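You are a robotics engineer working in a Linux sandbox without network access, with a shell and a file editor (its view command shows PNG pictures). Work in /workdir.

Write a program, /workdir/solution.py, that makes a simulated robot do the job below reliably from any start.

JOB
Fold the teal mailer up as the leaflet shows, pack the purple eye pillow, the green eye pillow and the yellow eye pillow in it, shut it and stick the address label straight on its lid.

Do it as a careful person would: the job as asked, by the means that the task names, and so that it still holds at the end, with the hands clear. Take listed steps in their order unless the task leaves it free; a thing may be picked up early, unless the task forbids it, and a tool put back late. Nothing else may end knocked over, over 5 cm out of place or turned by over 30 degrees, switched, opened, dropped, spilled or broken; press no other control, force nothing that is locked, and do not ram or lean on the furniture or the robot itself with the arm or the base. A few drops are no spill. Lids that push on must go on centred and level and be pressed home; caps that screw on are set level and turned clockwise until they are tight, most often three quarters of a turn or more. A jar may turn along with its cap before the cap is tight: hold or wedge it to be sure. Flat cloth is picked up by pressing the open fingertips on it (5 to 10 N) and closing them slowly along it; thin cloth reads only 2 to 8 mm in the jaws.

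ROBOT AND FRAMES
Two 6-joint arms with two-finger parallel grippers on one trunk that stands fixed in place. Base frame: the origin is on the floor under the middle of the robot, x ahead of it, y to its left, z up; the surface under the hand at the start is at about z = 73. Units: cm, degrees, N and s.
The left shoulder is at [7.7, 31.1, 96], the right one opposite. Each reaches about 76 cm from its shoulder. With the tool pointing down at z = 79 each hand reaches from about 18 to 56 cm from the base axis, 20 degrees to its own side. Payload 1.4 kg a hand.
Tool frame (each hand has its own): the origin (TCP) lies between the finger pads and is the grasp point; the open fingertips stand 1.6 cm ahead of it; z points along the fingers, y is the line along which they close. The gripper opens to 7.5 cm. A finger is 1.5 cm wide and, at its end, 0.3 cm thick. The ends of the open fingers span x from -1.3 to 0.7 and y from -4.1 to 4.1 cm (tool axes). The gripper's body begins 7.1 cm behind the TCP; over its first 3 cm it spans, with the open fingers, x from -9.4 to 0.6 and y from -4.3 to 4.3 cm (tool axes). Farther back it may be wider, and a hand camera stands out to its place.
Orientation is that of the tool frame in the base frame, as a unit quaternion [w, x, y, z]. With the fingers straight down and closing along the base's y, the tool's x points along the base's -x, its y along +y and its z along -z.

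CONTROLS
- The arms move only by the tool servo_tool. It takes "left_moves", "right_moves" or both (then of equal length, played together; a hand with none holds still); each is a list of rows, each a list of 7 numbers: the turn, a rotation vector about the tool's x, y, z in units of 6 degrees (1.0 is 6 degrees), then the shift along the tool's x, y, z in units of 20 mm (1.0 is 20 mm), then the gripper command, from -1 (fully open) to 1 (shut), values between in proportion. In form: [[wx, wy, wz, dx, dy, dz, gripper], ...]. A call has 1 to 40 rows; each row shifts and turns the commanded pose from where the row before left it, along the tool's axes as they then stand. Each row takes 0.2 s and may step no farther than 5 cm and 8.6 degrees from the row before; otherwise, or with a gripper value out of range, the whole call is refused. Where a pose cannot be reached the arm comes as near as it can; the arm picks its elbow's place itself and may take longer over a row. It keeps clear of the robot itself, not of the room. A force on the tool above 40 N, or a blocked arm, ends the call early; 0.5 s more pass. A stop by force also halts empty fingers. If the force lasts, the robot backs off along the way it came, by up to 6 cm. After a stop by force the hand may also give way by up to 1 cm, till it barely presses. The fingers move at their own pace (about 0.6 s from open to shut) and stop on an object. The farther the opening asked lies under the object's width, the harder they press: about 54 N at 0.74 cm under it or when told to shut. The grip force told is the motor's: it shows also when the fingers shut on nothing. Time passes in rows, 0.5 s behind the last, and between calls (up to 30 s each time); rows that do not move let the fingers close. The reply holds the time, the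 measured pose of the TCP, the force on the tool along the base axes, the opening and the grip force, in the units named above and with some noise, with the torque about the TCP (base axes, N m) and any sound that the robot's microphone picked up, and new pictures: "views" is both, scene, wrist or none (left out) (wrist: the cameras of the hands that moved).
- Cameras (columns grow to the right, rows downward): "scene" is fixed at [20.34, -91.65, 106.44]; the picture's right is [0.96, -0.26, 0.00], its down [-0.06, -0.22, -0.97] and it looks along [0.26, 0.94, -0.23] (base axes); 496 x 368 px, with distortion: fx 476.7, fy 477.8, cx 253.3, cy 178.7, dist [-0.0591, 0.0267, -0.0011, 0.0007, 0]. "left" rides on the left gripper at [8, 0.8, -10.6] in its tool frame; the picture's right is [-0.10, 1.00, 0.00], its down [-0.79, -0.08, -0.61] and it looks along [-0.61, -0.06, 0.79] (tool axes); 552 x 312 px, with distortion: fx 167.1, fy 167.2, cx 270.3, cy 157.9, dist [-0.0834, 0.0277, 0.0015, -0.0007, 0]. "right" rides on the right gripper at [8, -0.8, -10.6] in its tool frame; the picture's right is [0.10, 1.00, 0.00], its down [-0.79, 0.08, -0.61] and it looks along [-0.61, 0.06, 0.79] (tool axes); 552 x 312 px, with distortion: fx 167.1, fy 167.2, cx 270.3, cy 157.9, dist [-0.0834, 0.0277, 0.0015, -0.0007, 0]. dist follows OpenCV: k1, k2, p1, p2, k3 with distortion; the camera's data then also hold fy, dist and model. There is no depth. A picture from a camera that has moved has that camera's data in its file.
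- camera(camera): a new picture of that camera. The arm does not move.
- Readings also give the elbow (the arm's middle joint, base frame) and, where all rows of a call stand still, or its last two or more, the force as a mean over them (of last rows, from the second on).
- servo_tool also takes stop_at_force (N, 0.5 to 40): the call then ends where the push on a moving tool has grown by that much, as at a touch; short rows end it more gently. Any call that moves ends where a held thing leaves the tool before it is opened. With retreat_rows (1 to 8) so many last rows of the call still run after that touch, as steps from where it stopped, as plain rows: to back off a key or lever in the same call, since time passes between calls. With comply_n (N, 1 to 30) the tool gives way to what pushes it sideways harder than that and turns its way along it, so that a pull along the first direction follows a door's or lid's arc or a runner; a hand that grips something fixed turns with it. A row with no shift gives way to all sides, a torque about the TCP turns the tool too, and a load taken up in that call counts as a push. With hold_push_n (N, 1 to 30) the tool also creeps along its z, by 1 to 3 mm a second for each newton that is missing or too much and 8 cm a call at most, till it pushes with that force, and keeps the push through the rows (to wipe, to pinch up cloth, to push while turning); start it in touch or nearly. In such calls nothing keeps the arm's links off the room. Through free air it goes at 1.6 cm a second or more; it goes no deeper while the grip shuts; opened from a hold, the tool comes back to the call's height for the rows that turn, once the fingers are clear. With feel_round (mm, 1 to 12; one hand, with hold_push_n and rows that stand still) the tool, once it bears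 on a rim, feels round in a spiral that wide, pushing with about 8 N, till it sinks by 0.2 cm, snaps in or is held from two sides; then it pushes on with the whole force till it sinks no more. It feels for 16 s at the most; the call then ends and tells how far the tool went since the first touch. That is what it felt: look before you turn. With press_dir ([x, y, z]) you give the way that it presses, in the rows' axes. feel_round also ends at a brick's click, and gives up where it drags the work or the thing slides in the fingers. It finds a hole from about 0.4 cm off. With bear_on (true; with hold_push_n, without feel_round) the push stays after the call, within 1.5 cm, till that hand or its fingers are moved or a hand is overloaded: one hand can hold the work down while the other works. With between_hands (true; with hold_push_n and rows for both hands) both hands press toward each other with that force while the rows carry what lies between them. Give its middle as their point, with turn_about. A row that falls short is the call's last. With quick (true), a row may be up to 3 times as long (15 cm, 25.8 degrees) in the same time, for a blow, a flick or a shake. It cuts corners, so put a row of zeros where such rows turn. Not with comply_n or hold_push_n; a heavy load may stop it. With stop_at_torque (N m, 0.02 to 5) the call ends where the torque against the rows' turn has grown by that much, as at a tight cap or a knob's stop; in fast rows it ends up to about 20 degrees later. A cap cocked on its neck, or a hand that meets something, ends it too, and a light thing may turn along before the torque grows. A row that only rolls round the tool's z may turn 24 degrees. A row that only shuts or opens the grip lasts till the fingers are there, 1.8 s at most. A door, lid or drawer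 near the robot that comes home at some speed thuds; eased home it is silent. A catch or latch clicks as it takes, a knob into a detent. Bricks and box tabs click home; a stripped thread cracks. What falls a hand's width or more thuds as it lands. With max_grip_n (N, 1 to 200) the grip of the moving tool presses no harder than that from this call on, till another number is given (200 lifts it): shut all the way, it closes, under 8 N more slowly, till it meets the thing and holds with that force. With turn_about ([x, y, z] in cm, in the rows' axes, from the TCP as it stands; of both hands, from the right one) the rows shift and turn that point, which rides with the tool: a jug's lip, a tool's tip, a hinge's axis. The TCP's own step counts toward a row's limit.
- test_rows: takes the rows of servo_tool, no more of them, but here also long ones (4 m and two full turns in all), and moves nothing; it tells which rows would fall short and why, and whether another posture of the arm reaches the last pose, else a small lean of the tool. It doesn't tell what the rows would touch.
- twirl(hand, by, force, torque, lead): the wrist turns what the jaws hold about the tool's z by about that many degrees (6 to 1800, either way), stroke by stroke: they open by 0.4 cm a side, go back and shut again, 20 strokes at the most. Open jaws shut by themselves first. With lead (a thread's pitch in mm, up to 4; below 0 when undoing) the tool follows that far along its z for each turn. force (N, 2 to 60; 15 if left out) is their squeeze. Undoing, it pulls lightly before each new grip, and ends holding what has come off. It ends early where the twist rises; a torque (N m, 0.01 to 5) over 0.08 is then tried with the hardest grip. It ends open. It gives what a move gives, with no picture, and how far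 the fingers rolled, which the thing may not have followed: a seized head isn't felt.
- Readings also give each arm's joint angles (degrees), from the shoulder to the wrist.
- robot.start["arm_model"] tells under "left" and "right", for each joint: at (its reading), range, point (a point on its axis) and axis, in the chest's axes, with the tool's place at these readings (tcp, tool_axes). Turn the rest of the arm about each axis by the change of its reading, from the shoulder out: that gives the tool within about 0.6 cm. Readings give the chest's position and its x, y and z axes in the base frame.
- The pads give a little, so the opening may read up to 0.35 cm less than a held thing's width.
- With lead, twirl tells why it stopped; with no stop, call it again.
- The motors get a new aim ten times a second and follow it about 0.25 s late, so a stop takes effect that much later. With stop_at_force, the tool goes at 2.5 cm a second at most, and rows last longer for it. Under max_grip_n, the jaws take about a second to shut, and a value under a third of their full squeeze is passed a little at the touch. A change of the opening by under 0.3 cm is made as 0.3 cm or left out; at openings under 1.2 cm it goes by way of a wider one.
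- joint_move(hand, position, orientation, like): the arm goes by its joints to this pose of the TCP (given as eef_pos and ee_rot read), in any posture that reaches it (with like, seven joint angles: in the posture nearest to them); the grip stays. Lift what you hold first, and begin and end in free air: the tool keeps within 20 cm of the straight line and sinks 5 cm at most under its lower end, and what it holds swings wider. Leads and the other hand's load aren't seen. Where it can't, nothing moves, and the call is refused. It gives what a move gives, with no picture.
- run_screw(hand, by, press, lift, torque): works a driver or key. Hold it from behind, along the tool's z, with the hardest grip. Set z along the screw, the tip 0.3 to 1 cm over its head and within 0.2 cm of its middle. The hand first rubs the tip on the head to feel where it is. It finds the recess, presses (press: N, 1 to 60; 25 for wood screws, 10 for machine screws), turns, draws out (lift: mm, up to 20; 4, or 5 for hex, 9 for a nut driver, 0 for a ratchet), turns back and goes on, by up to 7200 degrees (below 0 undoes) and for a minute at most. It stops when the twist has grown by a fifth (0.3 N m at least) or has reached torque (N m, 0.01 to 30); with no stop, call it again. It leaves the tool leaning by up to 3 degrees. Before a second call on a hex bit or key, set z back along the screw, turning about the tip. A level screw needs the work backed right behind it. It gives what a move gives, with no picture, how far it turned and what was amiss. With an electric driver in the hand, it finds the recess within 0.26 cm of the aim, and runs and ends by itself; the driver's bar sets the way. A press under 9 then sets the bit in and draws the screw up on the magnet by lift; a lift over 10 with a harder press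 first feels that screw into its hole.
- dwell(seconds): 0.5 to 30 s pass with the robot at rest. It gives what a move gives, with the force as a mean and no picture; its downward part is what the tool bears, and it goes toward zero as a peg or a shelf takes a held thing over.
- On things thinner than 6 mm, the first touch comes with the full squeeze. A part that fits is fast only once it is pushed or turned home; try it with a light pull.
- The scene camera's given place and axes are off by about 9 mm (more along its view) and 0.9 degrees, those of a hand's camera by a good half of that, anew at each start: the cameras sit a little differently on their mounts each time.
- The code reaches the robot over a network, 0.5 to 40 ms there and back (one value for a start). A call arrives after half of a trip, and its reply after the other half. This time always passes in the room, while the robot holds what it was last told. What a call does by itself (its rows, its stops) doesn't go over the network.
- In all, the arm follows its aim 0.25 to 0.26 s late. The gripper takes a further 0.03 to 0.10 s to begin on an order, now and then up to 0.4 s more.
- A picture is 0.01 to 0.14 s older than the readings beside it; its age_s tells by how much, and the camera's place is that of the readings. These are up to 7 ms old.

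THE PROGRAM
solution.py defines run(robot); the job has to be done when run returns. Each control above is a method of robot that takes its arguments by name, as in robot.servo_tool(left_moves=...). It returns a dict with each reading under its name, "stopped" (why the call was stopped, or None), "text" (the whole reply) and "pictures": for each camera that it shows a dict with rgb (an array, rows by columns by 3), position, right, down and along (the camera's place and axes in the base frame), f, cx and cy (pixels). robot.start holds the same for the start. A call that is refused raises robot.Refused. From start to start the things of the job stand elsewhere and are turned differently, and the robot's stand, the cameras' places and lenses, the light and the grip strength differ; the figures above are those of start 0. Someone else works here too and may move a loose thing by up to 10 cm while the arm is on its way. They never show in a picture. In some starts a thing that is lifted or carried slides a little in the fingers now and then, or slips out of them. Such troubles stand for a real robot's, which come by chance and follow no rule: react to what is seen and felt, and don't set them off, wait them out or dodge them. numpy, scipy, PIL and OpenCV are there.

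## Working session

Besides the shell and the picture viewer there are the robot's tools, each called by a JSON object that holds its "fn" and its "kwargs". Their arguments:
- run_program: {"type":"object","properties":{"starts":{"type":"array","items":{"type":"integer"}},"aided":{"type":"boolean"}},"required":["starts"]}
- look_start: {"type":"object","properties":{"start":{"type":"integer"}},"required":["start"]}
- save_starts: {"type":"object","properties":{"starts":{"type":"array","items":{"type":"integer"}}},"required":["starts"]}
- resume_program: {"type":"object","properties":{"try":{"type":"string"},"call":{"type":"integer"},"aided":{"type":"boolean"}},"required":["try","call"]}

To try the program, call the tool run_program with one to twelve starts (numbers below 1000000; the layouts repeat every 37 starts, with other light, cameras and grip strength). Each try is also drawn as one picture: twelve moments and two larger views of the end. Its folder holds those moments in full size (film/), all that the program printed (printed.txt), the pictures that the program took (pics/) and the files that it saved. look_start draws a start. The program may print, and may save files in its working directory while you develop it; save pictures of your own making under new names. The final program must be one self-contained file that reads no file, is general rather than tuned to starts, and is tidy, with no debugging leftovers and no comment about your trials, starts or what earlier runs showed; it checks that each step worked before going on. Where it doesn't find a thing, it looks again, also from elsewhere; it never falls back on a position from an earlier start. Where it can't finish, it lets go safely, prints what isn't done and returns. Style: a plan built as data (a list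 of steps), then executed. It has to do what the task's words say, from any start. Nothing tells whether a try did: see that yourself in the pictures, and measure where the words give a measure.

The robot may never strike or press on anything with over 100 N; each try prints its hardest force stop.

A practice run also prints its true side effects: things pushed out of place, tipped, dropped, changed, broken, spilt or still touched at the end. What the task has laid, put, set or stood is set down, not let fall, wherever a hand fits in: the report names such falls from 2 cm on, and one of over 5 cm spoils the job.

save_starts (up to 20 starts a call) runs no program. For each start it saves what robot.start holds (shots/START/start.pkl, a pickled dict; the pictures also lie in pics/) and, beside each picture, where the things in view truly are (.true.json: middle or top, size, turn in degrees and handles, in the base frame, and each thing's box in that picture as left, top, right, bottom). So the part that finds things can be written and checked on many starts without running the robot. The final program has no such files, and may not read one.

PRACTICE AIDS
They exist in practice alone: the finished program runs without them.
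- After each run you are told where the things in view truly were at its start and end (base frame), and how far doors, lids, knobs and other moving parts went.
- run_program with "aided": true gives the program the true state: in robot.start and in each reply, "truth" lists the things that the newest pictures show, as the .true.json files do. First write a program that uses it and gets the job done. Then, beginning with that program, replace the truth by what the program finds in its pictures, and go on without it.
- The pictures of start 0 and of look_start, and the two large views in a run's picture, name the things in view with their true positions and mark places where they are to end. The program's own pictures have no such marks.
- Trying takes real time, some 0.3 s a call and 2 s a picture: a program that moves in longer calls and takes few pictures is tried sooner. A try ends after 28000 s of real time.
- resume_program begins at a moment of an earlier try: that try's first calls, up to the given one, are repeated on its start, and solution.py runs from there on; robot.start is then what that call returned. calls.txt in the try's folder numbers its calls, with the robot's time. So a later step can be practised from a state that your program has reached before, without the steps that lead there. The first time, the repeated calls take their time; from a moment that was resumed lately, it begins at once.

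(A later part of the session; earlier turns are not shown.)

```bash
cd /workdir; cat src/5_eyes.py src/6_things.py src/7b_moves.py
```

```text
# ---------------------------------------------------------------- the cameras

SCENE = 'scene'
UNKNOWNS = {'card': slice(0, 3), LEFT: slice(3, 33), RIGHT: slice(33, 63), SCENE: slice(63, 69)}
MOUNT_SPREAD = np.repeat([.5, .35], 3)
PRIOR = np.r_[3, 3, 6, ERROR_SPREAD, MOUNT_SPREAD, ERROR_SPREAD, MOUNT_SPREAD, [.8] * 3, [.7] * 3]
WOBBLE = {LEFT: pose_spread(.1, .28), RIGHT: pose_spread(.1, .28), SCENE: pose_spread(.02, .02)}


def given_pose(picture):
    return vec(*picture['position']), frame(picture['along'], x=picture['right'])


def pose_change(start, end):
    return np.r_[end[0] - start[0], np.degrees(to_rotvec(end[1] @ start[1].T))]


class Shot:
    """A picture, and how the arms stood for it."""

    def __init__(self, driver, camera, picture):
        self.camera, self.picture = camera, picture
        self.stand = {h: (driver.q(h), driver.opening(h)) for h in HANDS}


class Eyes:
    """Knows where the cameras truly are. It learns that, and the errors of the arms, from shots of the flat card."""

    def __init__(self, driver):
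        self.driver, self.mount = driver, {}
        for h in HANDS:
            (p, R), (eye, axes) = driver.reading(h), given_pose(driver.robot.start['pictures'][h])
            self.mount[h] = (eye - p) @ R, R.T @ axes
        self.reset()

    def reset(self):
        self.errors, self.covariance = np.zeros(len(PRIOR)), np.diag(PRIOR ** 2)

    def shoot(self, camera):
        return Shot(self.driver, camera, self.driver.robot.camera(camera=camera)['pictures'][camera])

    def pose(self, shot, errors):
        e = errors[UNKNOWNS[shot.camera]]
        if shot.camera == SCENE:
            (p, R), (offset, turn) = given_pose(shot.picture), (ZERO, np.eye(3))
        else:
            p, R = self.driver.arm[shot.camera].true(shot.stand[shot.camera][0], e[:-6])
            offset, turn = self.mount[shot.camera]
        return p + R @ (offset + e[-6:-3]), R @ from_rotvec(np.radians(e[-3:])) @ turn

    def pose_to_card(self, shot, errors, card):
        """The camera's pose with the card's own error moved over to it."""
        (p, R), back = self.pose(shot, errors), rot(EZ, -errors[2])
        return card.centre + back @ (p - card.centre - vec(*errors[:2], 0)), back @ R

    def slopes(self, shot, pose):
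        """A pose that depends on the errors, and its derivatives."""
        now, H = pose(self.errors), np.zeros((6, len(PRIOR)))
        for i in np.r_[UNKNOWNS['card'], UNKNOWNS[shot.camera]]:
            H[:, i] = pose_change(now, pose(self.errors + .01 * np.eye(len(PRIOR))[i])) * 100
        return now, H

    def view(self, shot, card=None):
        """The shot with its camera's pose: in the base frame or, while calibrating, relative to the card."""
        now, H = self.slopes(shot, lambda e: self.pose_to_card(shot, e, card) if card else self.pose(shot, e))
        balls = []
        for h, (q, opening) in shot.stand.items():
            balls.append(self.driver.arm[h].balls(q, opening)[:2])
            if h == shot.camera:
                p, R = self.driver.arm[h].true(q)
                centres = (balls[-1][0] - p) @ R - self.mount[h][0] - self.errors[UNKNOWNS[h]][-6:-3]
                balls[-1] = now[0] + centres @ self.mount[h][1] @ now[1].T, balls[-1][1]
        balls = [np.concatenate(column) for column in zip(*balls)]
        return View(shot.picture, *now, H @ self.covariance @ H.T + WOBBLE[shot.camera], balls)

    def measure(self, shot, card):
        """Where a shot was taken from, going by the card's edges, and how much that tells; None if they are not seen."""
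        fit = Fit(card, [self.view(shot, card)], card_spread(.001, .001))
        told = fit.information[-6:, -6:]
        told = np.linalg.solve(np.eye(6) + told @ WOBBLE[shot.camera], told)
        return (shot, (fit.views[0].p, fit.views[0].R), told) if fit.matched > 25 and fit.share > .6 else None

    def solve(self, measures, card, rounds):
        """Update the errors from these measures; gives how far each of them is off, in squared spreads."""
        for _ in range(rounds):
            told_all, pull, misses = np.diag(PRIOR ** -2), -self.errors / PRIOR ** 2, []
            for shot, seen, told in measures:
                now, H = self.slopes(shot, lambda e: self.pose_to_card(shot, e, card))
                miss = pose_change(now, seen)
                misses.append(miss @ told @ miss)
                weight = 1 / max(1, misses[-1] / 20) ** 2 if rounds > 1 else 1
                told_all, pull = told_all + weight * H.T @ told @ H, pull + weight * H.T @ told @ miss
            self.covariance = np.linalg.inv(told_all)
            self.errors = self.errors + self.covariance @ pull
        for h in HANDS:
            self.driver.recalibrate(h, self.errors[UNKNOWNS[h]][:-6])
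        return vec(*misses)

    def calibrate(self, shots, card):
        """Gives the card's place and, for each shot, whether it agrees with the others."""
        self.reset()
        measures = []
        for shot in shots:
            measures += filter(None, [self.measure(shot, card)])
            self.solve(measures, card, 1)
        self.solve(measures, card, 3)
        measures = list(filter(None, (self.measure(shot, card) for shot in shots)))
        agreeing = [m[0] for m, miss in zip(measures, self.solve(measures, card, 3)) if miss < 30]
        card, self.errors[:3] = card.copy(card.place() + self.errors[:3]), 0
        known = self.covariance[:, :3]
        self.covariance = self.covariance - known @ np.linalg.solve(known[:3], known.T)
        return card, [shot in agreeing for shot in shots]


# ---------------------------------------------------------------- seeing the other things

COLOURS = {'purple': lambda a, b: np.minimum(-b, a + .1) / .15,
           'green': lambda a, b: np.minimum(-a, b + .2 * a) / .12,
           'yellow': lambda a, b: np.minimum(b - 1.2 * a - .05, .5 - 2 * np.abs(a - .16)) / .15}
PILLOW, LABEL, FEEDER, FOAM = (11.8, 5.4, 1.8), (9, 6, .3), (12, 12, 7.5), (23.4, 5.6, 4.6)


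class Mosaic:
    """Some views blended on a level square, with rows along x and columns along y."""

    def __init__(self, views, centre, half, step):
        self.step, ticks = step, np.arange(-int(half / step), int(half / step) + 1) * step
        self.points = centre + np.stack(np.meshgrid(ticks, ticks, 0, indexing='ij'), -1)[:, :, 0]
        layers, weights = [], []
        for view in views:
            sight = self.points - view.p
            layers.append(sample(view.rgb, view.project(self.points)))
            weights.append(view.shows(self.points) * view.focus[0] ** 2 * -sight[..., 2] / norm(sight) ** 3)
        weights = np.array(weights)
        weights *= weights > .25 * weights.max(0)
        self.seen = weights.sum(0) > 0
        self.light = np.log((weights[..., None] * layers).sum(0) / (weights.sum(0)[..., None] + 1e-9) + 10)

    def chroma(self):
        return self.light[..., 0] - self.light[..., 1], self.light[..., 1] - self.light[..., 2]

    def mean(self, feature, yaw, size, offset=(0, 0)):
        """Round each point, the mean of what is seen of a feature in a rectangle that is turned by yaw."""
        reach = int((norm(vec(*size)) / 2 + norm(vec(*offset))) / self.step) + 1
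        grid = np.moveaxis(np.mgrid[-reach:reach + 1, -reach:reach + 1], 0, -1) * self.step @ rot(EZ, yaw)[:2, :2]
        kernel = np.clip((vec(*size) / 2 - np.abs(grid - offset)) / self.step + .5, 0, 1).prod(-1)
        total, seen = (cv2.filter2D(np.float32(layer), -1, np.float32(kernel / kernel.sum()), borderType=0)
                       for layer in (feature * self.seen, self.seen))
        return total / np.maximum(seen, .2), seen

    def best(self, score, yaws):
        scores = np.array([score(yaw) for yaw in yaws])
        i, row, column = np.unravel_index(scores.argmax(), scores.shape)
        return self.points[row, column], yaws[i], scores.max()


def search(views, centre, half, scorer, yaws):
    """The place, yaw and score of the best match in a square: first coarsely, then finely."""
    mosaic = Mosaic(views, centre, half, .4)
    place, yaw, _ = mosaic.best(scorer(mosaic), yaws)
    mosaic = Mosaic(views, place, 10, .125)
    return mosaic.best(scorer(mosaic), yaw + np.arange(-7., 8))


def find_pillow(views, colour, centre, half):
    def scorer(mosaic):
        feature = np.clip(COLOURS[colour](*mosaic.chroma()), 0, 1)

        def score(yaw):
            inside, seen = mosaic.mean(feature, yaw, (11.6, 5.5))
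            return (2 * inside - 1.9 * mosaic.mean(feature, yaw, (14.2, 8.5))[0]) * np.minimum(seen + .3, 1)
        return score

    place, yaw, score = search(views, centre, half, scorer, np.arange(-90., 90, 7.5))
    return Block(place, yaw, PILLOW, 0) if score > .25 else None


def find_label(views, centre, half):
    """The label is brighter than what lies beyond each of its sides."""
    def scorer(mosaic):
        bright = mosaic.light.min(-1)
        white = np.clip((bright - np.percentile(bright[mosaic.seen], 50) - .1) / .3, 0, 1) if mosaic.seen.any() else 0

        def score(yaw):
            sides = []
            for out, size in ((vec(4.5, 0), (.5, 5)), (vec(0, 3), (8, .5))):
                for k in (1, -1):
                    (inner, _), (outer, seen) = (mosaic.mean(bright, yaw, size, k * (out + d * unit(out)))
                                                 for d in (-.25, .4))
                    sides.append(np.tanh((inner - outer) * 3) * (seen > .3))
            return (np.mean(sides, 0) + np.min(sides, 0) / 2) * mosaic.mean(white, yaw, LABEL[:2])[0]
        return score

    place, yaw, score = search(views, centre, half, scorer, np.arange(-90., 90, 6))
    return Block(place, yaw, LABEL) if score > .2 else None


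def feeder_under(label):
    return Block(vec(*label.centre[:2], TABLE + FEEDER[2] / 2) + label.R @ vec(3.8, 0, 0), label.yaw, FEEDER)


def find_foam(views):
    """The dark block that bounds the free part of the table on the left."""
    mosaic = Mosaic(views, (42, 50, TABLE), 28, .4)
    bright, warm = mosaic.light.mean(-1), sum(mosaic.chroma())
    warm = np.clip(1 + (warm - np.median(warm[mosaic.seen])) / .2, 0, 1)

    def score(yaw):
        (cool, seen), (dark, _) = (mosaic.mean(f, yaw, FOAM[:2]) for f in (1 - warm, bright))
        (wood, _), (lit, _) = (mosaic.mean(f, yaw, (FOAM[0], 2), (0, -3.8)) for f in (warm, bright))
        return cool * wood * seen * np.clip(.3 + 2 * (lit - dark), 0, 1) * (mosaic.points[..., 1] > 30)

    place, yaw, score = mosaic.best(score, [0])
    return Block(place + FOAM[2] / 2 * EZ, yaw, FOAM) if score > .25 else None


# ---------------------------------------------------------------- getting about

def hover(way, up):
    """Above a waypoint, with the fingers nearer to plumb."""
    return way.slack(up * EZ, R=from_rotvec(.4 * np.cross(way.R[:, 2], -EZ)) @ way.R)


def home(h):
    return Way(vec(31, 33 * SIDE[h], 93), DOWN)


class Worker:
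    """Moves the hands round the things on the table and keeps track of the card."""

    def __init__(self, robot):
        self.driver = Driver(robot)
        self.eyes, self.arm, self.way = Eyes(self.driver), self.driver.arm, self.driver.way
        self.card, self.blocks, self.unsure, self.sites, self.held = None, {}, {}, {}, {}

    def move(self, h, *ways, **options):
        self.driver.move({h: list(ways)}, **options)

    def room(self, h, Q, opening, card, fingers=False, other=None):
        """Room to spare at each posture, with the other hand where it is or at the waypoint given."""
        g = OTHER[h]
        q, o = (self.arm[g].joints(other), other.o) if other else (self.driver.aim[g], self.way[g].o)
        room = clearance(self.arm[h].balls(Q, opening), self.arm[g].balls(q, o), card, self.blocks, fingers)
        return np.min(list(room.values()), 0)

    def rooms(self, h, ways, card=None, other=None):
        """Room to spare at each waypoint, counting that of the joints too."""
        Q = self.arm[h].solve(np.array([w.point() for w in ways]), np.array([w.R for w in ways]))
        return np.minimum(self.room(h, Q, ways[0].o or 0, card, other=other), (Arm.margin(Q) - 4) / 3)

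    def choose(self, h, make, *choices, card=None, other=None):
        """The first choice for which the waypoints that `make` gives have room, or else the roomiest; and its room."""
        options = sorted(itertools.product(*map(enumerate, choices)), key=lambda o: sum(rank for rank, _ in o))
        options = [[value for _, value in option] for option in options]
        rooms = self.rooms(h, [way for option in options for way in make(*option)], card, other)
        rooms = np.minimum(rooms.reshape(len(options), -1).min(1), .2)
        return options[rooms.argmax()], rooms.max()

    def route(self, h, goal, opening):
        """Postures that lead to the goal round the card, the other things and the other arm."""
        arm, start, card = self.arm[h], self.driver.aim[h], self.card and self.card.raised()

        def room(Q):
            tips = arm.balls(Q, opening)[0][..., 2].min(-1) - TABLE - 1
            return np.minimum(self.room(h, Q, opening, card, fingers=True), tips)

        def lack(vias):
            stops = [start, *vias, goal]
            Q = np.vstack([np.linspace(a, b, int(np.abs(b - a).max() / 3) + 2) for a, b in zip(stops, stops[1:])])
            away = norm(arm.true(Q)[0][:, None] - places)
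            return (np.minimum((at_ends - .3 + .2 * away).min(1), 1.5) - room(Q)).max()

        at_ends, places = room(np.array([start, goal])), arm.true(np.array([start, goal]))[0]
        random, best = np.random.default_rng(0), (lack([]), [])
        for i in range(240):
            if best[0] <= 0:
                break
            vias = []
            for t in [random.uniform(.2, .8)] if i % 2 else (.1, .9):
                p, R = arm.true(start + t * (goal - start))
                aside = vec(-4, 3 * SIDE[h], 6) + 5 * random.normal(size=3)
                vias.append(arm.solve(p + aside * min(.4 + i / 30, 1.5), R))
            if arm.margin(np.array(vias)).min() > 3:
                best = min(best, (lack(vias), vias), key=lambda found: found[0])
        if best[0] > 2.5:
            raise Trouble(f'no free way for the {h} hand')
        return best[1]

    def go(self, h, way):
        """Travel through free air."""
        self.driver.set_offset(h, ZERO)
        vias = self.route(h, self.arm[h].joints(way), max(way.o or 0, self.way[h].o))
        vias = [Way(*self.arm[h].true(q), way.o, joint=True) for q in vias]
        self.move(h, *vias, way.but(joint=True), speed=24, turn=42)

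    def lift(self, h, shift):
        self.move(h, self.way[h].slack(), self.way[h].slack(shift), speed=14)

    def home(self, *hands):
        for h in hands:
            self.go(h, home(h))

    def accept(self, h):
        """Let a hand that has taken hold of something stay where it has got to."""
        way = self.way[h]
        self.move(h, way.but((self.driver.point(h, way.at) - way.p) * (1, 1, 0)))

    def require(self, condition, trouble):
        if not condition:
            raise Trouble(trouble)

    def gap(self, h, expected):
        """The opening of a hand."""
        return self.driver.opening(h)

    def require_grip(self, h, what, thickness=.3, tolerance=.2):
        self.require(abs(self.gap(h, thickness) - thickness) < tolerance, f'the {h} hand does not hold the {what}')

    def require_bent(self, name, low, high=180):
        angle = self.card.angle[name]
        self.require(low <= angle <= high, f'the {name} panel stands at {angle:.0f} degrees')

    def let_go(self, h, opening=2.5, back=8):
        """Open a hand a little and draw it back along its fingers."""
        way = self.way[h].slack()
        self.move(h, way)
        if self.driver.opening(h) < opening:
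            way = way.but(o=opening)
            self.move(h, way, hold=2, grip=200)
        self.move(h, way.but(-back * way.R[:, 2]), speed=8)

    def free_hands(self):
        """Take the hands off the card, however they hold it."""
        for h in sorted(HANDS, key=lambda h: norm(self.way[h].F)):
            near = cKDTree(self.card.cloud()).query(self.driver.point(h, tip()))[0] < 5 if self.card else False
            if near and h not in self.held:
                self.let_go(h)

    def recover(self):
        self.free_hands()
        if self.card:
            self.unsure = {name: 12 for name in self.unsure}
            self.inspect(*(h for h in HANDS if h not in self.held))

    def expect(self, angles, doubt=10):
        self.card = self.card.copy(angles=angles)
        self.unsure.update(dict.fromkeys(angles, doubt))

    def views(self, *cameras):
        return [self.eyes.view(self.eyes.shoot(camera)) for camera in cameras]

    def look(self, *hands, aim=None):
        """Fit the card to new pictures; tells whether it was seen. The hand `aim` learns how far off it stands."""
        views = self.views(*hands, SCENE)
        fit = track(self.card, views, self.unsure, .6, 2.5)
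        if fit.matched < 30 or fit.share < .5:
            return False
        self.card = fit.card
        self.unsure = {name: max(min(fit.doubt[name], 6), 3) for name in self.unsure}
        if aim:
            error, eye = fit.errors[hands.index(aim)], views[hands.index(aim)].p
            offset = error[:3] + np.cross(np.radians(error[3:]), self.driver.point(aim, tip()) - eye)
            self.driver.set_offset(aim, np.clip(offset, -.5, .5))
        return True

    def approach(self, h, make):
        """Go to the waypoint that `make` gives and look at the card; follow it if it has been moved."""
        for _ in range(3):
            before = make()
            self.go(h, before)
            if not self.look(h, aim=h):
                self.inspect(h)
                self.go(h, make())
                return
            if norm(make().p - before.p) < 1.5:
                return

    def inspect(self, *hands):
        """Look at the card from one place after another until it is seen."""
        for u, v, z, tilt, lean in ((-9, 19, 15, -20, 20), (-12, 10, 20, -25, 5), (0, 27, 20, 0, 35)):
            for h in hands:
                self.go(h, Way(self.card.at(u, SIDE[h] * v, z), self.card.ori(tilt, SIDE[h] * lean)))
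            if self.look(*hands):
                return
        raise Trouble('the mailer is not in sight')
```

```bash
cd /workdir; cat src/7a_poses.py
```

```text
# ---------------------------------------------------------------- how the hands stand to the card

def flat_pinch(card, u, v, length, R, opening):
    """One finger on a crease at (u, v), the other beyond the edge of the panel; the tool point is the former."""
    out = card.towards(0, np.sign(v))
    R = rot(np.cross(out, EZ), -2.3) @ R
    at = tip(-np.sign(R[:, 1] @ out) * (opening / 2 + .15), -.3 - .7 * np.clip(8 * R[2, 0], -1, 1))
    return Way(card.at(u, v, .25) - out * max(opening - length - .45, .15), R, opening, at)


def rolled(card, way, a):
    """A flat pinch, rolled about its crease so that the panel rises."""
    return way.turned(way.p, rot(card.towards(np.sign((way.p - card.centre) @ card.axes()[:, 1]), 0), a))


def inner_handle(card, up, tilt, u):
    """Open fingers before and round the raised inner wall on the right, and shut ones that hold it `up` degrees."""
    grip = Way(card.at(u, -17.9 - 3 * cosd(up), .15 + 3 * sind(up)), card.ori(tilt, up - 90), 0, tip())
    o = ramp(up, 45, 3.8, 70, 6)
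    around = grip.but(o=o, at=tip(o / 2 - 1.5))
    return [around.but(4.5 * card.towards(0, -cosd(up), sind(up))), around, grip]


def pin(card, u, v, *tilts):
    return Way(card.at(u, v, .3), card.ori(*tilts), 0, tip())


def under_lid(card, a, rest=0, o=None, du=None):
    """The left hand's lower finger bears the lid while the back wall stands at a degrees."""
    along, behind = card.towards(cosd(a), 0, sind(a)), lambda a: card.towards(sind(a), 0, -cosd(a))
    r, o = ramp(a, 8, 12, 25, 9, 100, 9, 135, 9.8), (.7 if a < 60 else 2.5) if o is None else o
    du = ramp(a, 10, -.2, 40, -.25, 70, -.3, 90, -.3, 115, -.12, 145, -.1) if du is None else du
    wrist = card.towards(du, 1, ramp(a, 10, .4, 25, .3, 60, .25, 90, .3, 115, .35, 145, .42))
    p = card.at(6.65, ramp(a, 8, 10.5, 25, 8.6, 70, 8.6, 100, 8.9), .15) + r * along + .3 * behind(a)
    R = frame(-wrist, y=behind(a - ramp(a, 90, 0, 115, 15)))
    return Way(p, R, o, tip(o / 2 + .15), -behind(a) * crease(a, 21, rest) / r)


def under_wing(card, v):
    return under_lid(card, 3, o=3).slack(p=card.at(19, v, .4))


def round_lid(card, a):
    """Open fingers on either side of the lid, and the way there."""
    way = under_lid(card, a, du=0).slack(o=6, at=tip(1.1))
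    return [way.but(card.towards(0, 8, 2.4)), way]


def behind_wall(card, a, rest=0, push=0, out=0):
    """Shut fingers behind the lid and, farther over, behind the back wall itself."""
    r, behind = ramp(a, 80, 10, 90, 9.5, 102, 8, 115, 5.3), card.towards(sind(a), 0, -cosd(a))
    p = card.at(6.65 + r * cosd(a), ramp(a, 80, 9, 102, 8) + out, .15 + r * sind(a)) + .45 * behind
    tilt, lean = ramp(a, 80, 62, 115, 40, 140, 20), ramp(a, 60, 12, 75, 5, 115, -15, 140, -10)
    R = card.ori(tilt, lean, ramp(a, 80, 75, 140, 62))
    return Way(p, R, 0, tip(), -behind * (push + crease(a, 21, rest) / r))


def ear_handle(card, a, o=0, out=0):
    """The left front ear between the fingers, with the front wall at a degrees."""
    R, swing = card.axes() @ rot(EY, a), ramp(a, 0, 0, 20, 12, 45, 25, 70, 33)
    up, along = -R[:, 0], R @ vec(0, cosd(30), sind(30))
    fingers = frame(-along * cosd(swing) - up * sind(swing), y=R @ vec(0, sind(30), -cosd(30)))
    force = R[:, 2] * crease(a, 21) / 3.4 * (o == 0)
    return Way(card.at(-6.65, 10.5 + out, .15) + 3.6 * up + 2.2 * along, fingers, o, tip(), force)


def wall_clamp(card, o, push=14, u=-6.1):
    """The right hand's rear finger stands on the base, behind the front wall."""
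    return Way(card.at(u, -7.5, .3), card.ori(-20, 2 * (o < 1), 90), o, tip(-o / 2), -push * EZ)


def behind_ear(card, h, wall, a):
    """Shut fingers that push an ear which stands at a degrees."""
    k, name = SIDE[h], f'{h} {wall} ear'
    R, t = card.frames({name: a})[name]
    if wall == 'back':
        u, tilts = 9.95, (ramp(a, -20, 8, 10, 0, 60, -25, 100, -35, 150, -42), k * ramp(a, 0, 50, 100, 32, 165, 22),
                          k * ramp(a, 20, 0, 60, 15))
    else:
        u, tilts = -9.95, (ramp(a, 100, 0, 150, 10), k * ramp(a, 100, 20, 150, 30), k * 30)
    p = t + R @ vec(u, k * 14.8, ramp(a, -26, -1.7, 0, -1.15, 60, -.7))
    return Way(p, card.ori(*tilts), 0, tip(), R[:, 2] * crease(a, 6) / 4.3)


def beside_ear(card, h, wall, a):
    """From where the fingers get behind an ear."""
    return behind_ear(card, h, wall, a).slack(card.towards(0, 3 * SIDE[h], 2.5) if wall == 'back' else 5 * EZ)


def ear_tips(card, a, o=0, push=0):
    """The tips of both left ears between the fingers, with the back wall at a degrees."""
    p = card.on('left back ear', 7.85, 15.6, 0, {'back': a, 'left back ear': 90})
    return Way(p, card.ori(ramp(a, 70, -52, 91, -40)), o, tip(), -push * EZ)


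def before_wing(card, a):
    return Way(card.on('left wing', 20, 13.7, .6, {'left wing': a}), card.ori(-40, 25), 0, tip(x=-1))


def under_side(card, h, v):
    return Way(card.at(0, SIDE[h] * v, .8), card.ori(-33, 50 if h == LEFT else -36), 0, tip())


def rolling(card, h, outer, bend, r, lean, o=None):
    """One finger on the inner wall, r from its crease. With no opening given, the other bears the outer wall."""
    def way(a):
        return vec(cosd(a), sind(a))

    k, top, inner = SIDE[h], ramp(bend, 0, 0, 40, 9, 100, 16, 150, 25, 180, 70), outer + bend
    lever, normal = 6.53 * way(outer) + .68 * way(outer + top) + r * way(inner), way(inner + 90)
    p, force = vec(10.8, .15) + lever - .33 * normal, normal * crease(outer, 13) / max(lever @ way(inner), 8)
    if outer > 80:
        force = ramp(inner, 140, -1.5, 180, -2, 255, -1), min(normal[1] * (crease(bend - top, 13) / r + .7), -.5)
    if o is None:
        o = max((.15 - (lever - .33 * normal) @ way(outer - 90)) / (way(-lean) @ way(outer - 90)) - .15, .9)
    R = card.ori(ramp(inner, 205, -33, 255, -42), k * lean)
    return Way(card.at(1.5, k * p[0], p[1]), R, o, tip(-k * (o / 2 + .15)), card.towards(0, k * force[0], force[1]))


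def rolls(card, h):
    """The waypoints that roll a side wall up and over, as far as 55 degrees past level."""
    return [rolling(card, h, *stage) for stage in (
        (10, 12, 4.8, 48, 0), (14, 14, 4.8, 50, 0), (25, 19, 4.8, 50, 0), (40, 24, 4.8, 50, 0), (54, 31, 4.8, 50, 4),
        (70, 45, 4.8, 50, 7.5), (84, 62, 4.8, 50), (91, 85, 4.8, 36), (91, 115, 4.8, 20), (91, 145, 4.6, 8))]


def side_grip(card, h, u, z, tilt, o):
    return Way(card.at(u, SIDE[h] * 10.46, z), card.ori(tilt), o, tip())


def palm_on_side(card, h, o):
    return Way(card.at(-4.3, SIDE[h] * 10.46, 7.2), card.ori(-47), o, vec(.5, 0, -7.1))


def face_grip(card, h, name, u, v, swing, o, angles, forward=0, up=1):
    """Fingers from the side on both faces of the lid or one of its flaps."""
    R, t = card.frames(angles)[name]
    fingers = R @ frame((-sind(swing), -SIDE[h] * cosd(swing), 0), x=-EX * up)
    return Way(t + R @ vec(u, SIDE[h] * v, forward), fingers, o, tip())


def tuck_grip(card, a, o=0, v=6.8):
    way = face_grip(card, LEFT, 'tuck', 29.3, v, 15, o, {'tuck': a}, up=-1)
    return way.but(T=card.towards(0, -1) * crease(a, 19) / 100 * (o == 0))


def wing_grip(card, h, a, o=0, v=11.8):
    way = face_grip(card, h, f'{h} wing', 20.3, v, 32, o, {f'{h} wing': a})
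    return way.but(T=-SIDE[h] * EZ * crease(a, 12) / 100 * (o == 0))


def beside_lid(card, h, a, gap, v):
    """One finger behind the lid, which stands at a degrees, and the other so far in front of it."""
    u, swing = (20.6, 15) if h == LEFT else (21.6, 17)
    return face_grip(card, h, 'lid', u, v, swing, gap + .8, {'lid': a}, gap / 2 - .4)


def behind_wing(card, h, a, rest):
    r = ramp(a, 40, 2.7, 90, 3.7, 120, 4)
    way = beside_lid(card, h, 0, r * sind(a) + .15, 9.7 + r * cosd(a) + .15 * sind(a))
    return way.but(F=card.towards(0, -SIDE[h]) * crease(a + 4, 12, rest) / r * sind(a))


def lid_grip(card, h, a, share=1.):
    """The lid and its folded wing between the fingers, with its hinge pressed down."""
    way, force = beside_lid(card, h, a, 1.1, 6.6), -5 * EZ
    torque = np.cross(card.at(6.65, SIDE[h] * 7, 6.65) - way.p, force) + card.towards(0, -1) * crease(a, 19)
    return way.but(o=0, F=force * share, T=torque * share / 100)


def backstop(card):
    return Way(card.at(7.3, 2, 5.6), card.ori(47, 0, 75), 0, tip())


def straddle(card, lid, tuck, r, tilt, o=None):
    """One finger on the tuck flap, r from its crease, and the other on the lid."""
    def way(a):
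        return card.towards(-sind(a), 0, cosd(a))

    corner, across = card.at(6.65, 0, 6.66) + 12.94 * way(lid), card.towards(cosd(tilt), 0, -sind(tilt))
    p, normal = corner + r * way(lid + tuck) - .15 * way(lid + tuck + 90), -way(lid + 90)
    if o is None:
        o = np.clip(((corner - p) @ normal + .15) / (across @ normal), 0, 7.5)
    R = frame(card.towards(-sind(tilt), 0, -cosd(tilt)), x=card.towards(0, -1))
    bend = crease(tuck, 19, 49) / r
    pull = (crease(lid, 21, 30) - bend * (r + 12.94 * cosd(tuck))) / (12.94 * sind(tuck))
    force = bend * way(lid + tuck + 90) + pull * way(lid + tuck)
    return Way(p, R @ rot(EY, -10), o, tip(-np.sign(R[:, 1] @ across) * o / 2), force)


def level_pinch(p, heading, dip, o):
    """Fingers one above the other."""
    return Way(p, frame(vec(cosd(heading) * cosd(dip), sind(heading) * cosd(dip), -sind(dip)), y=-EZ), o, tip())


def label_grip(label, swing, o=0):
    """The end of the label that hangs over its feeder, between the fingers."""
    return level_pinch(label.centre + label.R @ vec(-3.2, np.clip(-swing / 40, -1.7, 1.7), 0), label.yaw + swing, 30, o)


def on_lid(card, u, z=0):
    """A point of the line along which the label is to lie."""
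    return card.on('lid', 19.7 - u, -2, -.15 - z)


def laying(card, swing, a, z=0):
    """The held end of the label, which leans by a degrees and whose far end is on the lid."""
    p = on_lid(card, 4.5 - 7.7 * cosd(a), 7.7 * sind(a) + z) + card.towards(0, np.clip(-swing / 40, -1.7, 1.7))
    return level_pinch(p, card.yaw + swing, np.clip(a - 3, 22, 30), 0)


def pillow_grip(pillow, turn, tilt, along, lean, twist=0):
    p = pillow.centre + rot(EZ, pillow.yaw + turn) @ vec(along, 0, -.55 + 3 * abs(sind(lean)) + .5 * abs(sind(tilt)))
    return Way(p, rot(EZ, pillow.yaw + turn + twist) @ rot(EX, -lean) @ rot(EY, tilt) @ DOWN, 7.5, tip())


def pillow_balls(pillow, way):
    """Balls that fill a pillow, in the frame of the tool that has gripped it."""
    points = pillow.centre + vec(*itertools.product((-5, -2.5, 2.5, 5), (-1.8, 1.8), (0,))) @ pillow.R.T
    return np.c_[(points - way.point()) @ way.R, np.full((len(points), 2), (.9, FINGER))]


def stacked(card, level):
    return Block(card.at(1, 0, .3 + PILLOW[2] * (level + .5)), card.yaw + 90, PILLOW, 0)


# The waypoints that decide where the card should lie for each part of the work.

def flat_work(card):
    pinch = flat_pinch(card, 19.6, 9.7, 5.34, card.ori(-35), 6.6)
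    return {LEFT: [pinch, rolled(card, pinch, 38), under_wing(card, 16.7),
                   *(under_lid(card, a) for a in (8, 25, 55, 90, 120, 146)), round_lid(card, 70)[0],
                   behind_wall(card, 59, out=8), *(behind_wall(card, a) for a in (70, 110, 156))],
            RIGHT: [*inner_handle(card, 58, -15, -4.5), pin(card, -3.5, -9.2, -12, -50),
                    pin(card, -5.2, -14.8, 5, -35)]}


def front_work(card):
    card = card.copy(angles={'front': 86, 'back': 75})
    return {LEFT: [flat_pinch(card, -9.5, 10.5, 6.02, card.ori(), 7.3), ear_handle(card, 0, 2.2, 5),
                   ear_handle(card, 70), round_lid(card, 80)[0], ear_tips(card, 69), ear_tips(card, 91),
                   *(behind_ear(card, LEFT, wall, a) for wall in ('front', 'back') for a in (-26, 60, 160))],
            RIGHT: [pin(card, .5, -6, -22, -25), wall_clamp(card, 7.5), wall_clamp(card, 0)]}


def side_work(card, h):
    card = card.copy(angles={'front': 86, 'back': 90})
    return {h: [under_side(card, h, 25.7), *rolls(card, h), palm_on_side(card, h, 0), beside_ear(card, h, 'back', -26),
                *(behind_ear(card, h, wall, a) for wall in ('front', 'back') for a in (-26, 60, 160))],
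            OTHER[h]: [ear_tips(card, 91) if h == RIGHT else side_grip(card, RIGHT, 1.5, 1, -38, 0)]}


def lid_work(card):
    card = card.copy(angles={'back': 90})
    ways = {h: [wing_grip(card, h, 3, 3.5, 17.5), wing_grip(card, h, 78), beside_lid(card, h, 0, 1.7, 16.5),
                lid_grip(card, h, 0)] for h in HANDS}
    ways[LEFT] += [tuck_grip(card, 0, 3, 12), tuck_grip(card, 50), tuck_grip(card, 104), lid_grip(card, LEFT, 58)]
    ways[RIGHT] += [side_grip(card, RIGHT, -1, 3, -42, 0)]
    return ways


def pack_work(card):
    return {LEFT: [pillow_grip(stacked(card, 0), 180, tilt, 0, -12).but(z * EZ) for tilt in (0, -20) for z in (0, 9)],
            RIGHT: [side_grip(card, RIGHT, -1, 3, -42, 0)]}


def shut_work(card):
    card = card.copy(angles={'back': 90, 'lid': 90})
    return {LEFT: [backstop(card).but(card.towards(1.5, 0, 1)), beside_lid(card, LEFT, 29, 3.4, 15), lid_grip(card, LEFT, 29)],
            RIGHT: [straddle(card, 30, 49, 3.9, -20), straddle(card, 56, 114, 3.6, -30), laying(card, 0, 33, 3),
                    laying(card, 0, 6).but(card.towards(-5, 0))]}
```

```bash
cd /workdir; cat src/8b_fold.py src/9_plan.py
```

```text
# ---------------------------------------------------------------- folding the tray

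class Folder(Surveyor):
    """Folds the walls. A step that finds its work done already returns at once."""

    def bent(self, name, angle):
        return self.card.angle[name] >= angle

    def check(self, h, angles, *least, doubt=10):
        """Look whether the creases rest at about these angles, and at least at those given after them."""
        self.expect(angles, doubt)
        if not self.look(h):
            self.inspect(h)
        for name, low in zip(angles, least):
            self.require_bent(name, low)

    def shift(self, h, part):
        """Slide the card, which the hand holds, to the site for a part of the work."""
        moved, way = self.card.copy(self.sites[part]), self.way[h]
        goal = way.turned(self.card.centre, rot(EZ, moved.yaw - self.card.yaw)).but(moved.centre - self.card.centre)
        self.move(h, goal, speed=5, turn=12)
        self.card = moved

    def hold_down(self, u, v, tilts, force):
        self.approach(RIGHT, lambda: pin(self.card, u, v, *tilts).but(11 * EZ))
        way = pin(self.card, u, v, *tilts)
        self.move(RIGHT, way.but(1.2 * EZ), way.but(.6 * EZ), way, way.but(F=-force * EZ), speed=15)

    def pinch_up(self, h, way, length, turns):
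        """Pinch a flat panel between its crease and its edge and roll the hand; False if the edge slips off."""
        def standing(p, o):
            return way.but(p=p, at=vec(way.at[0], np.sign(way.at[1]) * (o / 2 + .15), way.at[2]))

        out = unit(way.R[:, 1] * (1, 1, 0)) * -np.sign(way.at[1])
        axis, p = np.cross(out, EZ), way.p + out * (way.o - length - .6)
        self.move(h, way.but(2 * EZ), way.but(EZ), speed=15)
        self.driver.settle(h, .2)
        self.move(h, way, way.but(F=-13 * EZ, T=-.3 * axis), speed=4, hold=1)
        for n, turn in enumerate(turns):
            self.move(h, standing(p, length - .1).but(o=0, F=-13 * EZ, T=-.3 * axis * (n == 0)), hold=8, grip=8)
            held = self.gap(h, length - .2)
            p = self.driver.point(h, standing(p, held).at)
            for a, give in ((14, .8), (turn, 1.5)):
                if self.gap(h, held) > max(held - give, length - 1.5):
                    self.move(h, standing(p, held).but(R=rot(axis, a) @ way.R, o=0, F=-14 * EZ), turn=20)
            if self.gap(h, held) < max(held, length - .5) - 1.5:
                self.lift(h, 2 * EZ)
                self.move(h, way.but(5 * EZ), grip=200)
                return False
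            self.driver.wait(3)
            p = p - .3 * out
            self.move(h, standing(p, 7.5).but(R=self.way[h].R, o=7.5, F=-4 * EZ), hold=1, grip=200)
            self.move(h, standing(p, 7.5).but(o=7.5, F=-4 * EZ), standing(p, 7.5).but(o=7.5, F=-12 * EZ))
        self.lift(h, 8 * EZ)
        return True

    def prise(self, h, name, us, v, length, tilts, turns, enough):
        """Raise a panel so far that a finger gets under it."""
        def make(u, tilt):
            return flat_pinch(self.card, u, v, length, self.card.ori(tilt), min(7.5, length + 1.3))

        for _ in range(5):
            if self.bent(name, enough):
                return
            choice, _ = self.choose(h, lambda *c: [rolled(self.card, make(*c), a) for a in (0, turns[-1])], us, tilts)
            self.approach(h, lambda: make(*choice).but(9 * EZ))
            raised = self.pinch_up(h, make(*choice), length, turns)
            self.check(h, {name: .55 * turns[-1] - 6 if raised else self.card.angle[name]}, doubt=6)
        self.require_bent(name, enough)

    def lay_straight(self):
        """Draw the flat card to its site by the right inner wall."""
        if np.abs(self.card.place() - self.sites['flat']).max() < 1.5:
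            return
        there = self.card.copy(self.sites['flat'])
        grip, _ = self.choose(RIGHT, lambda *c: inner_handle(self.card, *c) + inner_handle(there, *c), (45, 58, 70),
                              (-15, -25, 0, -35, 12, 25), (0, -4.5, 4.5))
        self.approach(RIGHT, lambda: inner_handle(self.card, *grip)[0].but(6 * EZ))
        self.move(RIGHT, *inner_handle(self.card, *grip), hold=3, grip=200)
        self.require_grip(RIGHT, 'inner wall')
        self.shift(RIGHT, 'flat')
        self.require_grip(RIGHT, 'inner wall')
        before, around, _ = inner_handle(self.card, *grip)
        self.move(RIGHT, around, hold=1)
        self.move(RIGHT, before, before.but(6 * EZ))
        self.check(RIGHT, {'right inner': 28})
        self.require(norm(self.card.place()[:2] - self.sites['flat'][:2]) < 3, 'the mailer has not followed the hand')

    def onto_lid(self):
        self.approach(LEFT, lambda: round_lid(self.card, self.card.angle['back'])[0])
        self.move(LEFT, *round_lid(self.card, self.card.angle['back']))

    def off_lid(self, a):
        far, near = round_lid(self.card, a)
        self.move(LEFT, near, hold=1)
        self.move(LEFT, far)

    def raise_back(self):
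        """Get under the left wing and lift the lid, and the back wall with it, right over."""
        if self.bent('back', 45):
            return
        self.hold_down(-3.5, -9.2, (-12, -50), 20)
        self.approach(LEFT, lambda: under_wing(self.card, 16.7).but(9 * EZ))
        self.move(LEFT, under_wing(self.card, 16.7), under_wing(self.card, 11), speed=6)
        self.move(LEFT, under_lid(self.card, 8), hold=3)
        self.move(LEFT, *(under_lid(self.card, a) for a in (16, 25, 35, 45, 55)), speed=6)
        self.move(LEFT, *(under_lid(self.card, a) for a in range(66, 147, 10)), speed=8)
        self.move(LEFT, *(under_lid(self.card, a, 70) for a in (115, 100, 85, 70)), speed=8)
        self.off_lid(68)
        self.lift(RIGHT, 11 * EZ)
        self.check(LEFT, {'back': 69, 'lid': 0, 'left wing': 15}, 45)

    def crease_back(self):
        """Press the back wall nearly flat, so that it springs back to nearly upright."""
        self.hold_down(-5.2, -14.8, (5, -35), 22)
        a = min(self.card.angle['back'] - 10, 65)
        self.go(LEFT, behind_wall(self.card, a, 180, out=8))
        self.move(LEFT, behind_wall(self.card, a, 180), *(behind_wall(self.card, a, 72) for a in range(70, 141, 10)),
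                  speed=8)
        for a, push in ((148, 5), (152, 11), (156, 16)):
            self.move(LEFT, behind_wall(self.card, a, 0, push), speed=4, hold=2)
        self.move(LEFT, *(behind_wall(self.card, a, 90) for a in (145, 132, 119, 106, 93, 80, 72)),
                  behind_wall(self.card, 72, 180, out=8), speed=9)
        self.lift(RIGHT, 11 * EZ)
        self.check(LEFT, {'back': 80}, 72, doubt=6)

    def carry_by_lid(self):
        self.onto_lid()
        a = self.card.angle['back']
        way = under_lid(self.card, a, 180, 0, 0)
        self.move(LEFT, way.but(o=2.5, at=tip(.9)))
        self.move(LEFT, way, hold=2, grip=200)
        self.require_grip(LEFT, 'lid')
        self.shift(LEFT, 'front')
        self.require_grip(LEFT, 'lid')
        self.off_lid(a)
        self.check(LEFT, {'back': a}, 65, doubt=4)

    def raise_front(self):
        """Lift the front wall by its left ear."""
        if self.bent('front', 22):
            return
        self.prise(LEFT, 'left front ear', [-9.5], 10.5, 6.02, [0], [40], 9)
        self.go(LEFT, ear_handle(self.card, 0, 2.2, 5).but(7 * EZ))
        self.hold_down(.5, -6, (-22, -25), 24)
        self.look(LEFT, aim=LEFT)
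        self.move(LEFT, ear_handle(self.card, 0, 2.2, 5), ear_handle(self.card, 0, 2.2))
        self.move(LEFT, ear_handle(self.card, 0), hold=4, grip=15)
        self.require_grip(LEFT, 'front ear')
        self.move(LEFT, *(ear_handle(self.card, a) for a in range(10, 71, 10)), speed=5)
        self.driver.wait(3)
        self.move(LEFT, ear_handle(self.card, 35).slack())
        self.move(LEFT, ear_handle(self.card, 35, 3), ear_handle(self.card, 35, 3, 5).but(1.5 * EZ), grip=200)
        self.move(LEFT, hover(self.way[LEFT], 9), speed=14)
        self.lift(RIGHT, 11 * EZ)
        self.check(LEFT, {'front': 34, 'left front ear': 15}, 22, doubt=7)

    def clamp_front(self):
        """Stand on the base behind the front wall and shut the fingers: the wall comes upright between them."""
        self.approach(RIGHT, lambda: wall_clamp(self.card, 7.5, 0, -5.9).but(11 * EZ))
        way = wall_clamp(self.card, 7.5, 0, -5.9)
        self.move(RIGHT, way.but(4.5 * EZ), way.but(EZ), way, way.but(F=-14 * EZ), speed=14)
        self.move(RIGHT, *(wall_clamp(self.card, o) for o in np.linspace(6.8, 1.9, 8)),
                  wall_clamp(self.card, 0, 20, -6.65), hold=4, grip=200)
        self.require_grip(RIGHT, 'front wall')
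        self.accept(RIGHT)
        self.expect({'front': 87}, 4)

    def fold_ear(self, h, wall):
        """Push an ear right over, so that it springs back to about a right angle."""
        name, back = f'{h} {wall} ear', wall == 'back'
        if self.bent(name, 76):
            return
        start = -26 if self.card.angle[name] < 50 else 5
        self.approach(h, lambda: hover(beside_ear(self.card, h, wall, start), 6 if back else 3))
        ways = [behind_ear(self.card, h, wall, a) for a in (start, *np.linspace(start + 16, 165 if back else 152, 13))]
        self.move(h, beside_ear(self.card, h, wall, start), *ways, speed=7, hold=3)
        self.lift(h, self.card.towards(-1.5 if back else 1.5, 0, 7))
        self.check(h, {name: 84}, 60)

    def tap_back(self):
        """Freshen the back wall's crease."""
        self.onto_lid()
        self.move(LEFT, *(under_lid(self.card, a, 75, 6, 0) for a in (88, 100, 85)))
        self.off_lid(79)
        self.check(LEFT, {'back': 78}, 66, doubt=6)

    def hold_ears(self):
        """Pinch the tips of both left ears and draw them down to the base: that holds both walls upright."""
        def over():
            return ear_tips(self.card, self.card.angle['back'], 5).but(self.card.towards(-2, .5, 9))

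        self.approach(LEFT, over)
        card, a = self.card, self.card.angle['back']
        way = ear_tips(card, a, 5).but(card.towards(0, .5))
        self.move(LEFT, way.but(card.towards(-1, 0, 4)), way)
        self.driver.settle(LEFT, .2)
        self.move(LEFT, ear_tips(card, a, 1.3), hold=2)
        self.move(LEFT, ear_tips(card, a), hold=6, grip=8)
        self.move(LEFT, *(ear_tips(card, b, 0, 4) for b in np.linspace(a, 91, 4)[1:]), speed=3, hold=1)
        self.move(LEFT, ear_tips(card, 91, 0, 18).but(-.4 * EZ), speed=3, hold=1)
        self.move(LEFT, self.way[LEFT].but(), hold=3, grip=200)
        self.require_grip(LEFT, 'ears', .4, .3)
        self.move(RIGHT, self.way[RIGHT].slack(o=3), hold=2)
        self.lift(RIGHT, 10 * EZ)
        self.move(LEFT, self.way[LEFT].but(p=self.driver.point(LEFT, tip()), F=-EZ))
        self.shift(LEFT, RIGHT)
        self.move(LEFT, self.way[LEFT].but(F=-15 * EZ))
        self.expect({'back': 90, 'front': 87, 'left back ear': 90, 'left front ear': 90}, 5)

    def flatten_wing(self):
        """The wing that was raised for a finger is pushed flat again, out of the side wall's way."""
        if not self.bent('left wing', 7):
            return
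        way = before_wing(self.card, 48)
        self.go(LEFT, way.but(self.card.towards(-2, 2, 2)))
        self.move(LEFT, way, *(before_wing(self.card, a) for a in (10, -15, -45)), speed=6, hold=2)
        self.move(LEFT, before_wing(self.card, 0), way.but(self.card.towards(-1, 2)))
        self.expect({'left wing': 0}, 5)

    def roll_side(self, h):
        """Roll a side wall up, over the ears and down inside. The other hand tips the tray if the wall lies flat."""
        g, held = OTHER[h], self.way[OTHER[h]]
        self.approach(h, lambda: hover(under_side(self.card, h, 25.7), 9))
        card, ways = self.card, rolls(self.card, h)
        if h == LEFT:
            tipped = held.turned(card.at(0, -10.8), rot(card.towards(1, 0), 7))
            self.move(g, held.but(F=-3 * EZ), tipped.but(F=-3 * EZ), turn=15)
        self.move(h, under_side(card, h, 25.7), under_side(card, h, 22.6))
        self.driver.move({g: [held.but(F=-3 * EZ), held], h: ways[:2]}, turn=15)
        self.move(h, *ways[2:6], speed=8)
        self.move(h, *ways[6:], speed=5)
        self.expect({f'{h} outer': 45, f'{h} top': 20, f'{h} inner': 55}, 15)

    def latch_side(self, h):
        """Shut the double wall and press it down until its tabs click into the base."""
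        def closing(o, z):
            return Way(self.card.at(1.9, SIDE[h] * 11, z), self.card.ori(-44), o, tip(SIDE[h] * o / 2))

        clicks, palm = self.driver.clicks, palm_on_side(self.card, h, 0).but(F=-20 * EZ)
        self.move(h, closing(2.6, 3.2), closing(1.7, 3.5), closing(0, 3.8).but(self.card.towards(0, -.5 * SIDE[h])),
                  hold=4, grip=35, speed=2)
        self.require_grip(h, 'side wall', 1.4, .9)
        self.move(h, self.way[h].but(o=1.3), hold=1)
        self.move(h, palm.slack(o=1.3), speed=4)
        for _ in range(3):
            if self.driver.clicks == clicks:
                self.move(h, palm.but(o=self.way[h].o), hold=1)
                self.move(h, palm.but(o=1.3), hold=2)
            if self.driver.clicks == clicks:
                self.move(h, palm, hold=4)
        self.move(h, palm.slack(.8 * EZ, o=self.way[h].o))
        self.move(h, palm.slack(.8 * EZ, o=2.5), hold=2, grip=200)
        self.require(self.clicked(clicks), f'the {h} side wall has not locked')
        self.expect(ROLLED[h], 2)

    def clicked(self, before):
        return self.driver.clicks > before

    def grip_side(self, u, z, tilt):
        """The right hand, which stands round the right wall, takes hold of it."""
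        way = side_grip(self.card, RIGHT, u, z, tilt, 2.6)
        self.move(RIGHT, way.but(EZ), way)
        self.move(RIGHT, way.but(o=0), hold=3, grip=200)
        self.require_grip(RIGHT, 'side wall', .95, .35)

    def slide_tray(self, part, force):
        self.move(RIGHT, self.way[RIGHT].but(F=-EZ))
        self.shift(RIGHT, part)
        self.move(RIGHT, self.way[RIGHT].but(F=-force * EZ))
        self.require_grip(RIGHT, 'side wall', .95, .35)

    def take_tray(self, part, u, z, tilt, force):
        """Slide the tray to a site by its right wall, and keep it pressed to the table there."""
        self.approach(RIGHT, lambda: side_grip(self.card, RIGHT, u, 3, tilt, 2.6).but(self.card.towards(-2, 0, 7)))
        self.grip_side(u, z, tilt)
        self.slide_tray(part, force)

    def off_side(self, h):
        way = self.way[h].slack()
        self.move(h, way)
        self.move(h, way.but(o=2.5), hold=1, grip=200)
        self.move(h, way.but(self.card.towards(-4, 0, 9), o=2.5), speed=14)


# ---------------------------------------------------------------- the plan

# Each stage is a list of steps. When a step fails, the hands let go, the card is looked at and the stage starts anew.
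PLAN = [
    ('find the things', [('survey',), ('choose_sites',)]),
    ('clear the work place', [('clear_pillows',), ('home', LEFT)]),
    ('lay the mailer straight', [
        ('prise', RIGHT, 'right inner', (0, -3, 3), -17.9, 6.37, (-15, 0, -28, 12), (45, 50), 20), ('lay_straight',)]),
    ('raise the back wall', [('prise', LEFT, 'left wing', [19.6], 9.7, 5.34, (-35, -45), [38], 11), ('raise_back',)]),
    ('crease the back wall', [('crease_back',)]),
    ('slide the mailer back', [('carry_by_lid',), ('home', RIGHT)]),
    ('raise the front wall', [('raise_front',)]),
    ('fold the right side', [
        ('clamp_front',), ('fold_ear', LEFT, 'back'), ('fold_ear', LEFT, 'front'), ('tap_back',), ('hold_ears',),
        ('fold_ear', RIGHT, 'back'), ('fold_ear', RIGHT, 'front'), ('roll_side', RIGHT), ('latch_side', RIGHT),
        ('off_side', LEFT), ('home', LEFT), ('off_side', RIGHT)]),
    ('fold the left side', [
        ('take_tray', LEFT, 1.5, 1, -38, 12), ('fold_ear', LEFT, 'back'), ('fold_ear', LEFT, 'front'),
        ('flatten_wing',), ('roll_side', LEFT), ('latch_side', LEFT), ('off_side', LEFT), ('home', LEFT),
        ('slide_tray', 'pack', 1), ('off_side', RIGHT), ('home', RIGHT)]),
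    *[(f'pack the {colour} eye pillow', [('pack', colour)]) for colour in COLOURS],
    ('fold the flaps of the lid', [
        ('home', LEFT), ('take_tray', 'lid', -1, 3, -42, 10), ('fold_tuck',), ('start_wing', LEFT), ('fold_wing', LEFT),
        ('off_side', RIGHT), ('start_wing', RIGHT), ('fold_wing', RIGHT), ('off_wing', RIGHT, 0, 2), ('crease_lid',)]),
    ('shut the lid', [('shut',)]),
    ('stick the label on', [('take_label',), ('lay_label',)]),
    ('take the hands away', [('home', *HANDS)]),
]
ATTEMPTS = 3


def do_stage(job, steps):
    """Gives the last trouble if the stage has not worked in the end."""
    for attempt in range(ATTEMPTS):
        try:
            if attempt:
                job.recover()
            for name, *arguments in steps:
                getattr(job, name)(*arguments)
            return None
        except (Trouble, job.driver.robot.Refused) as error:
            trouble = error
    return trouble


def run(robot):
    job = Job(robot)
    for i, (name, steps) in enumerate(PLAN):
        trouble = do_stage(job, steps)
        if trouble:
            print(f'Could not {name}: {trouble}. Not done: ' + ', '.join(name for name, _ in PLAN[i:]) + '.')
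            return
    print('The mailer is folded, packed, shut and labelled.')
```

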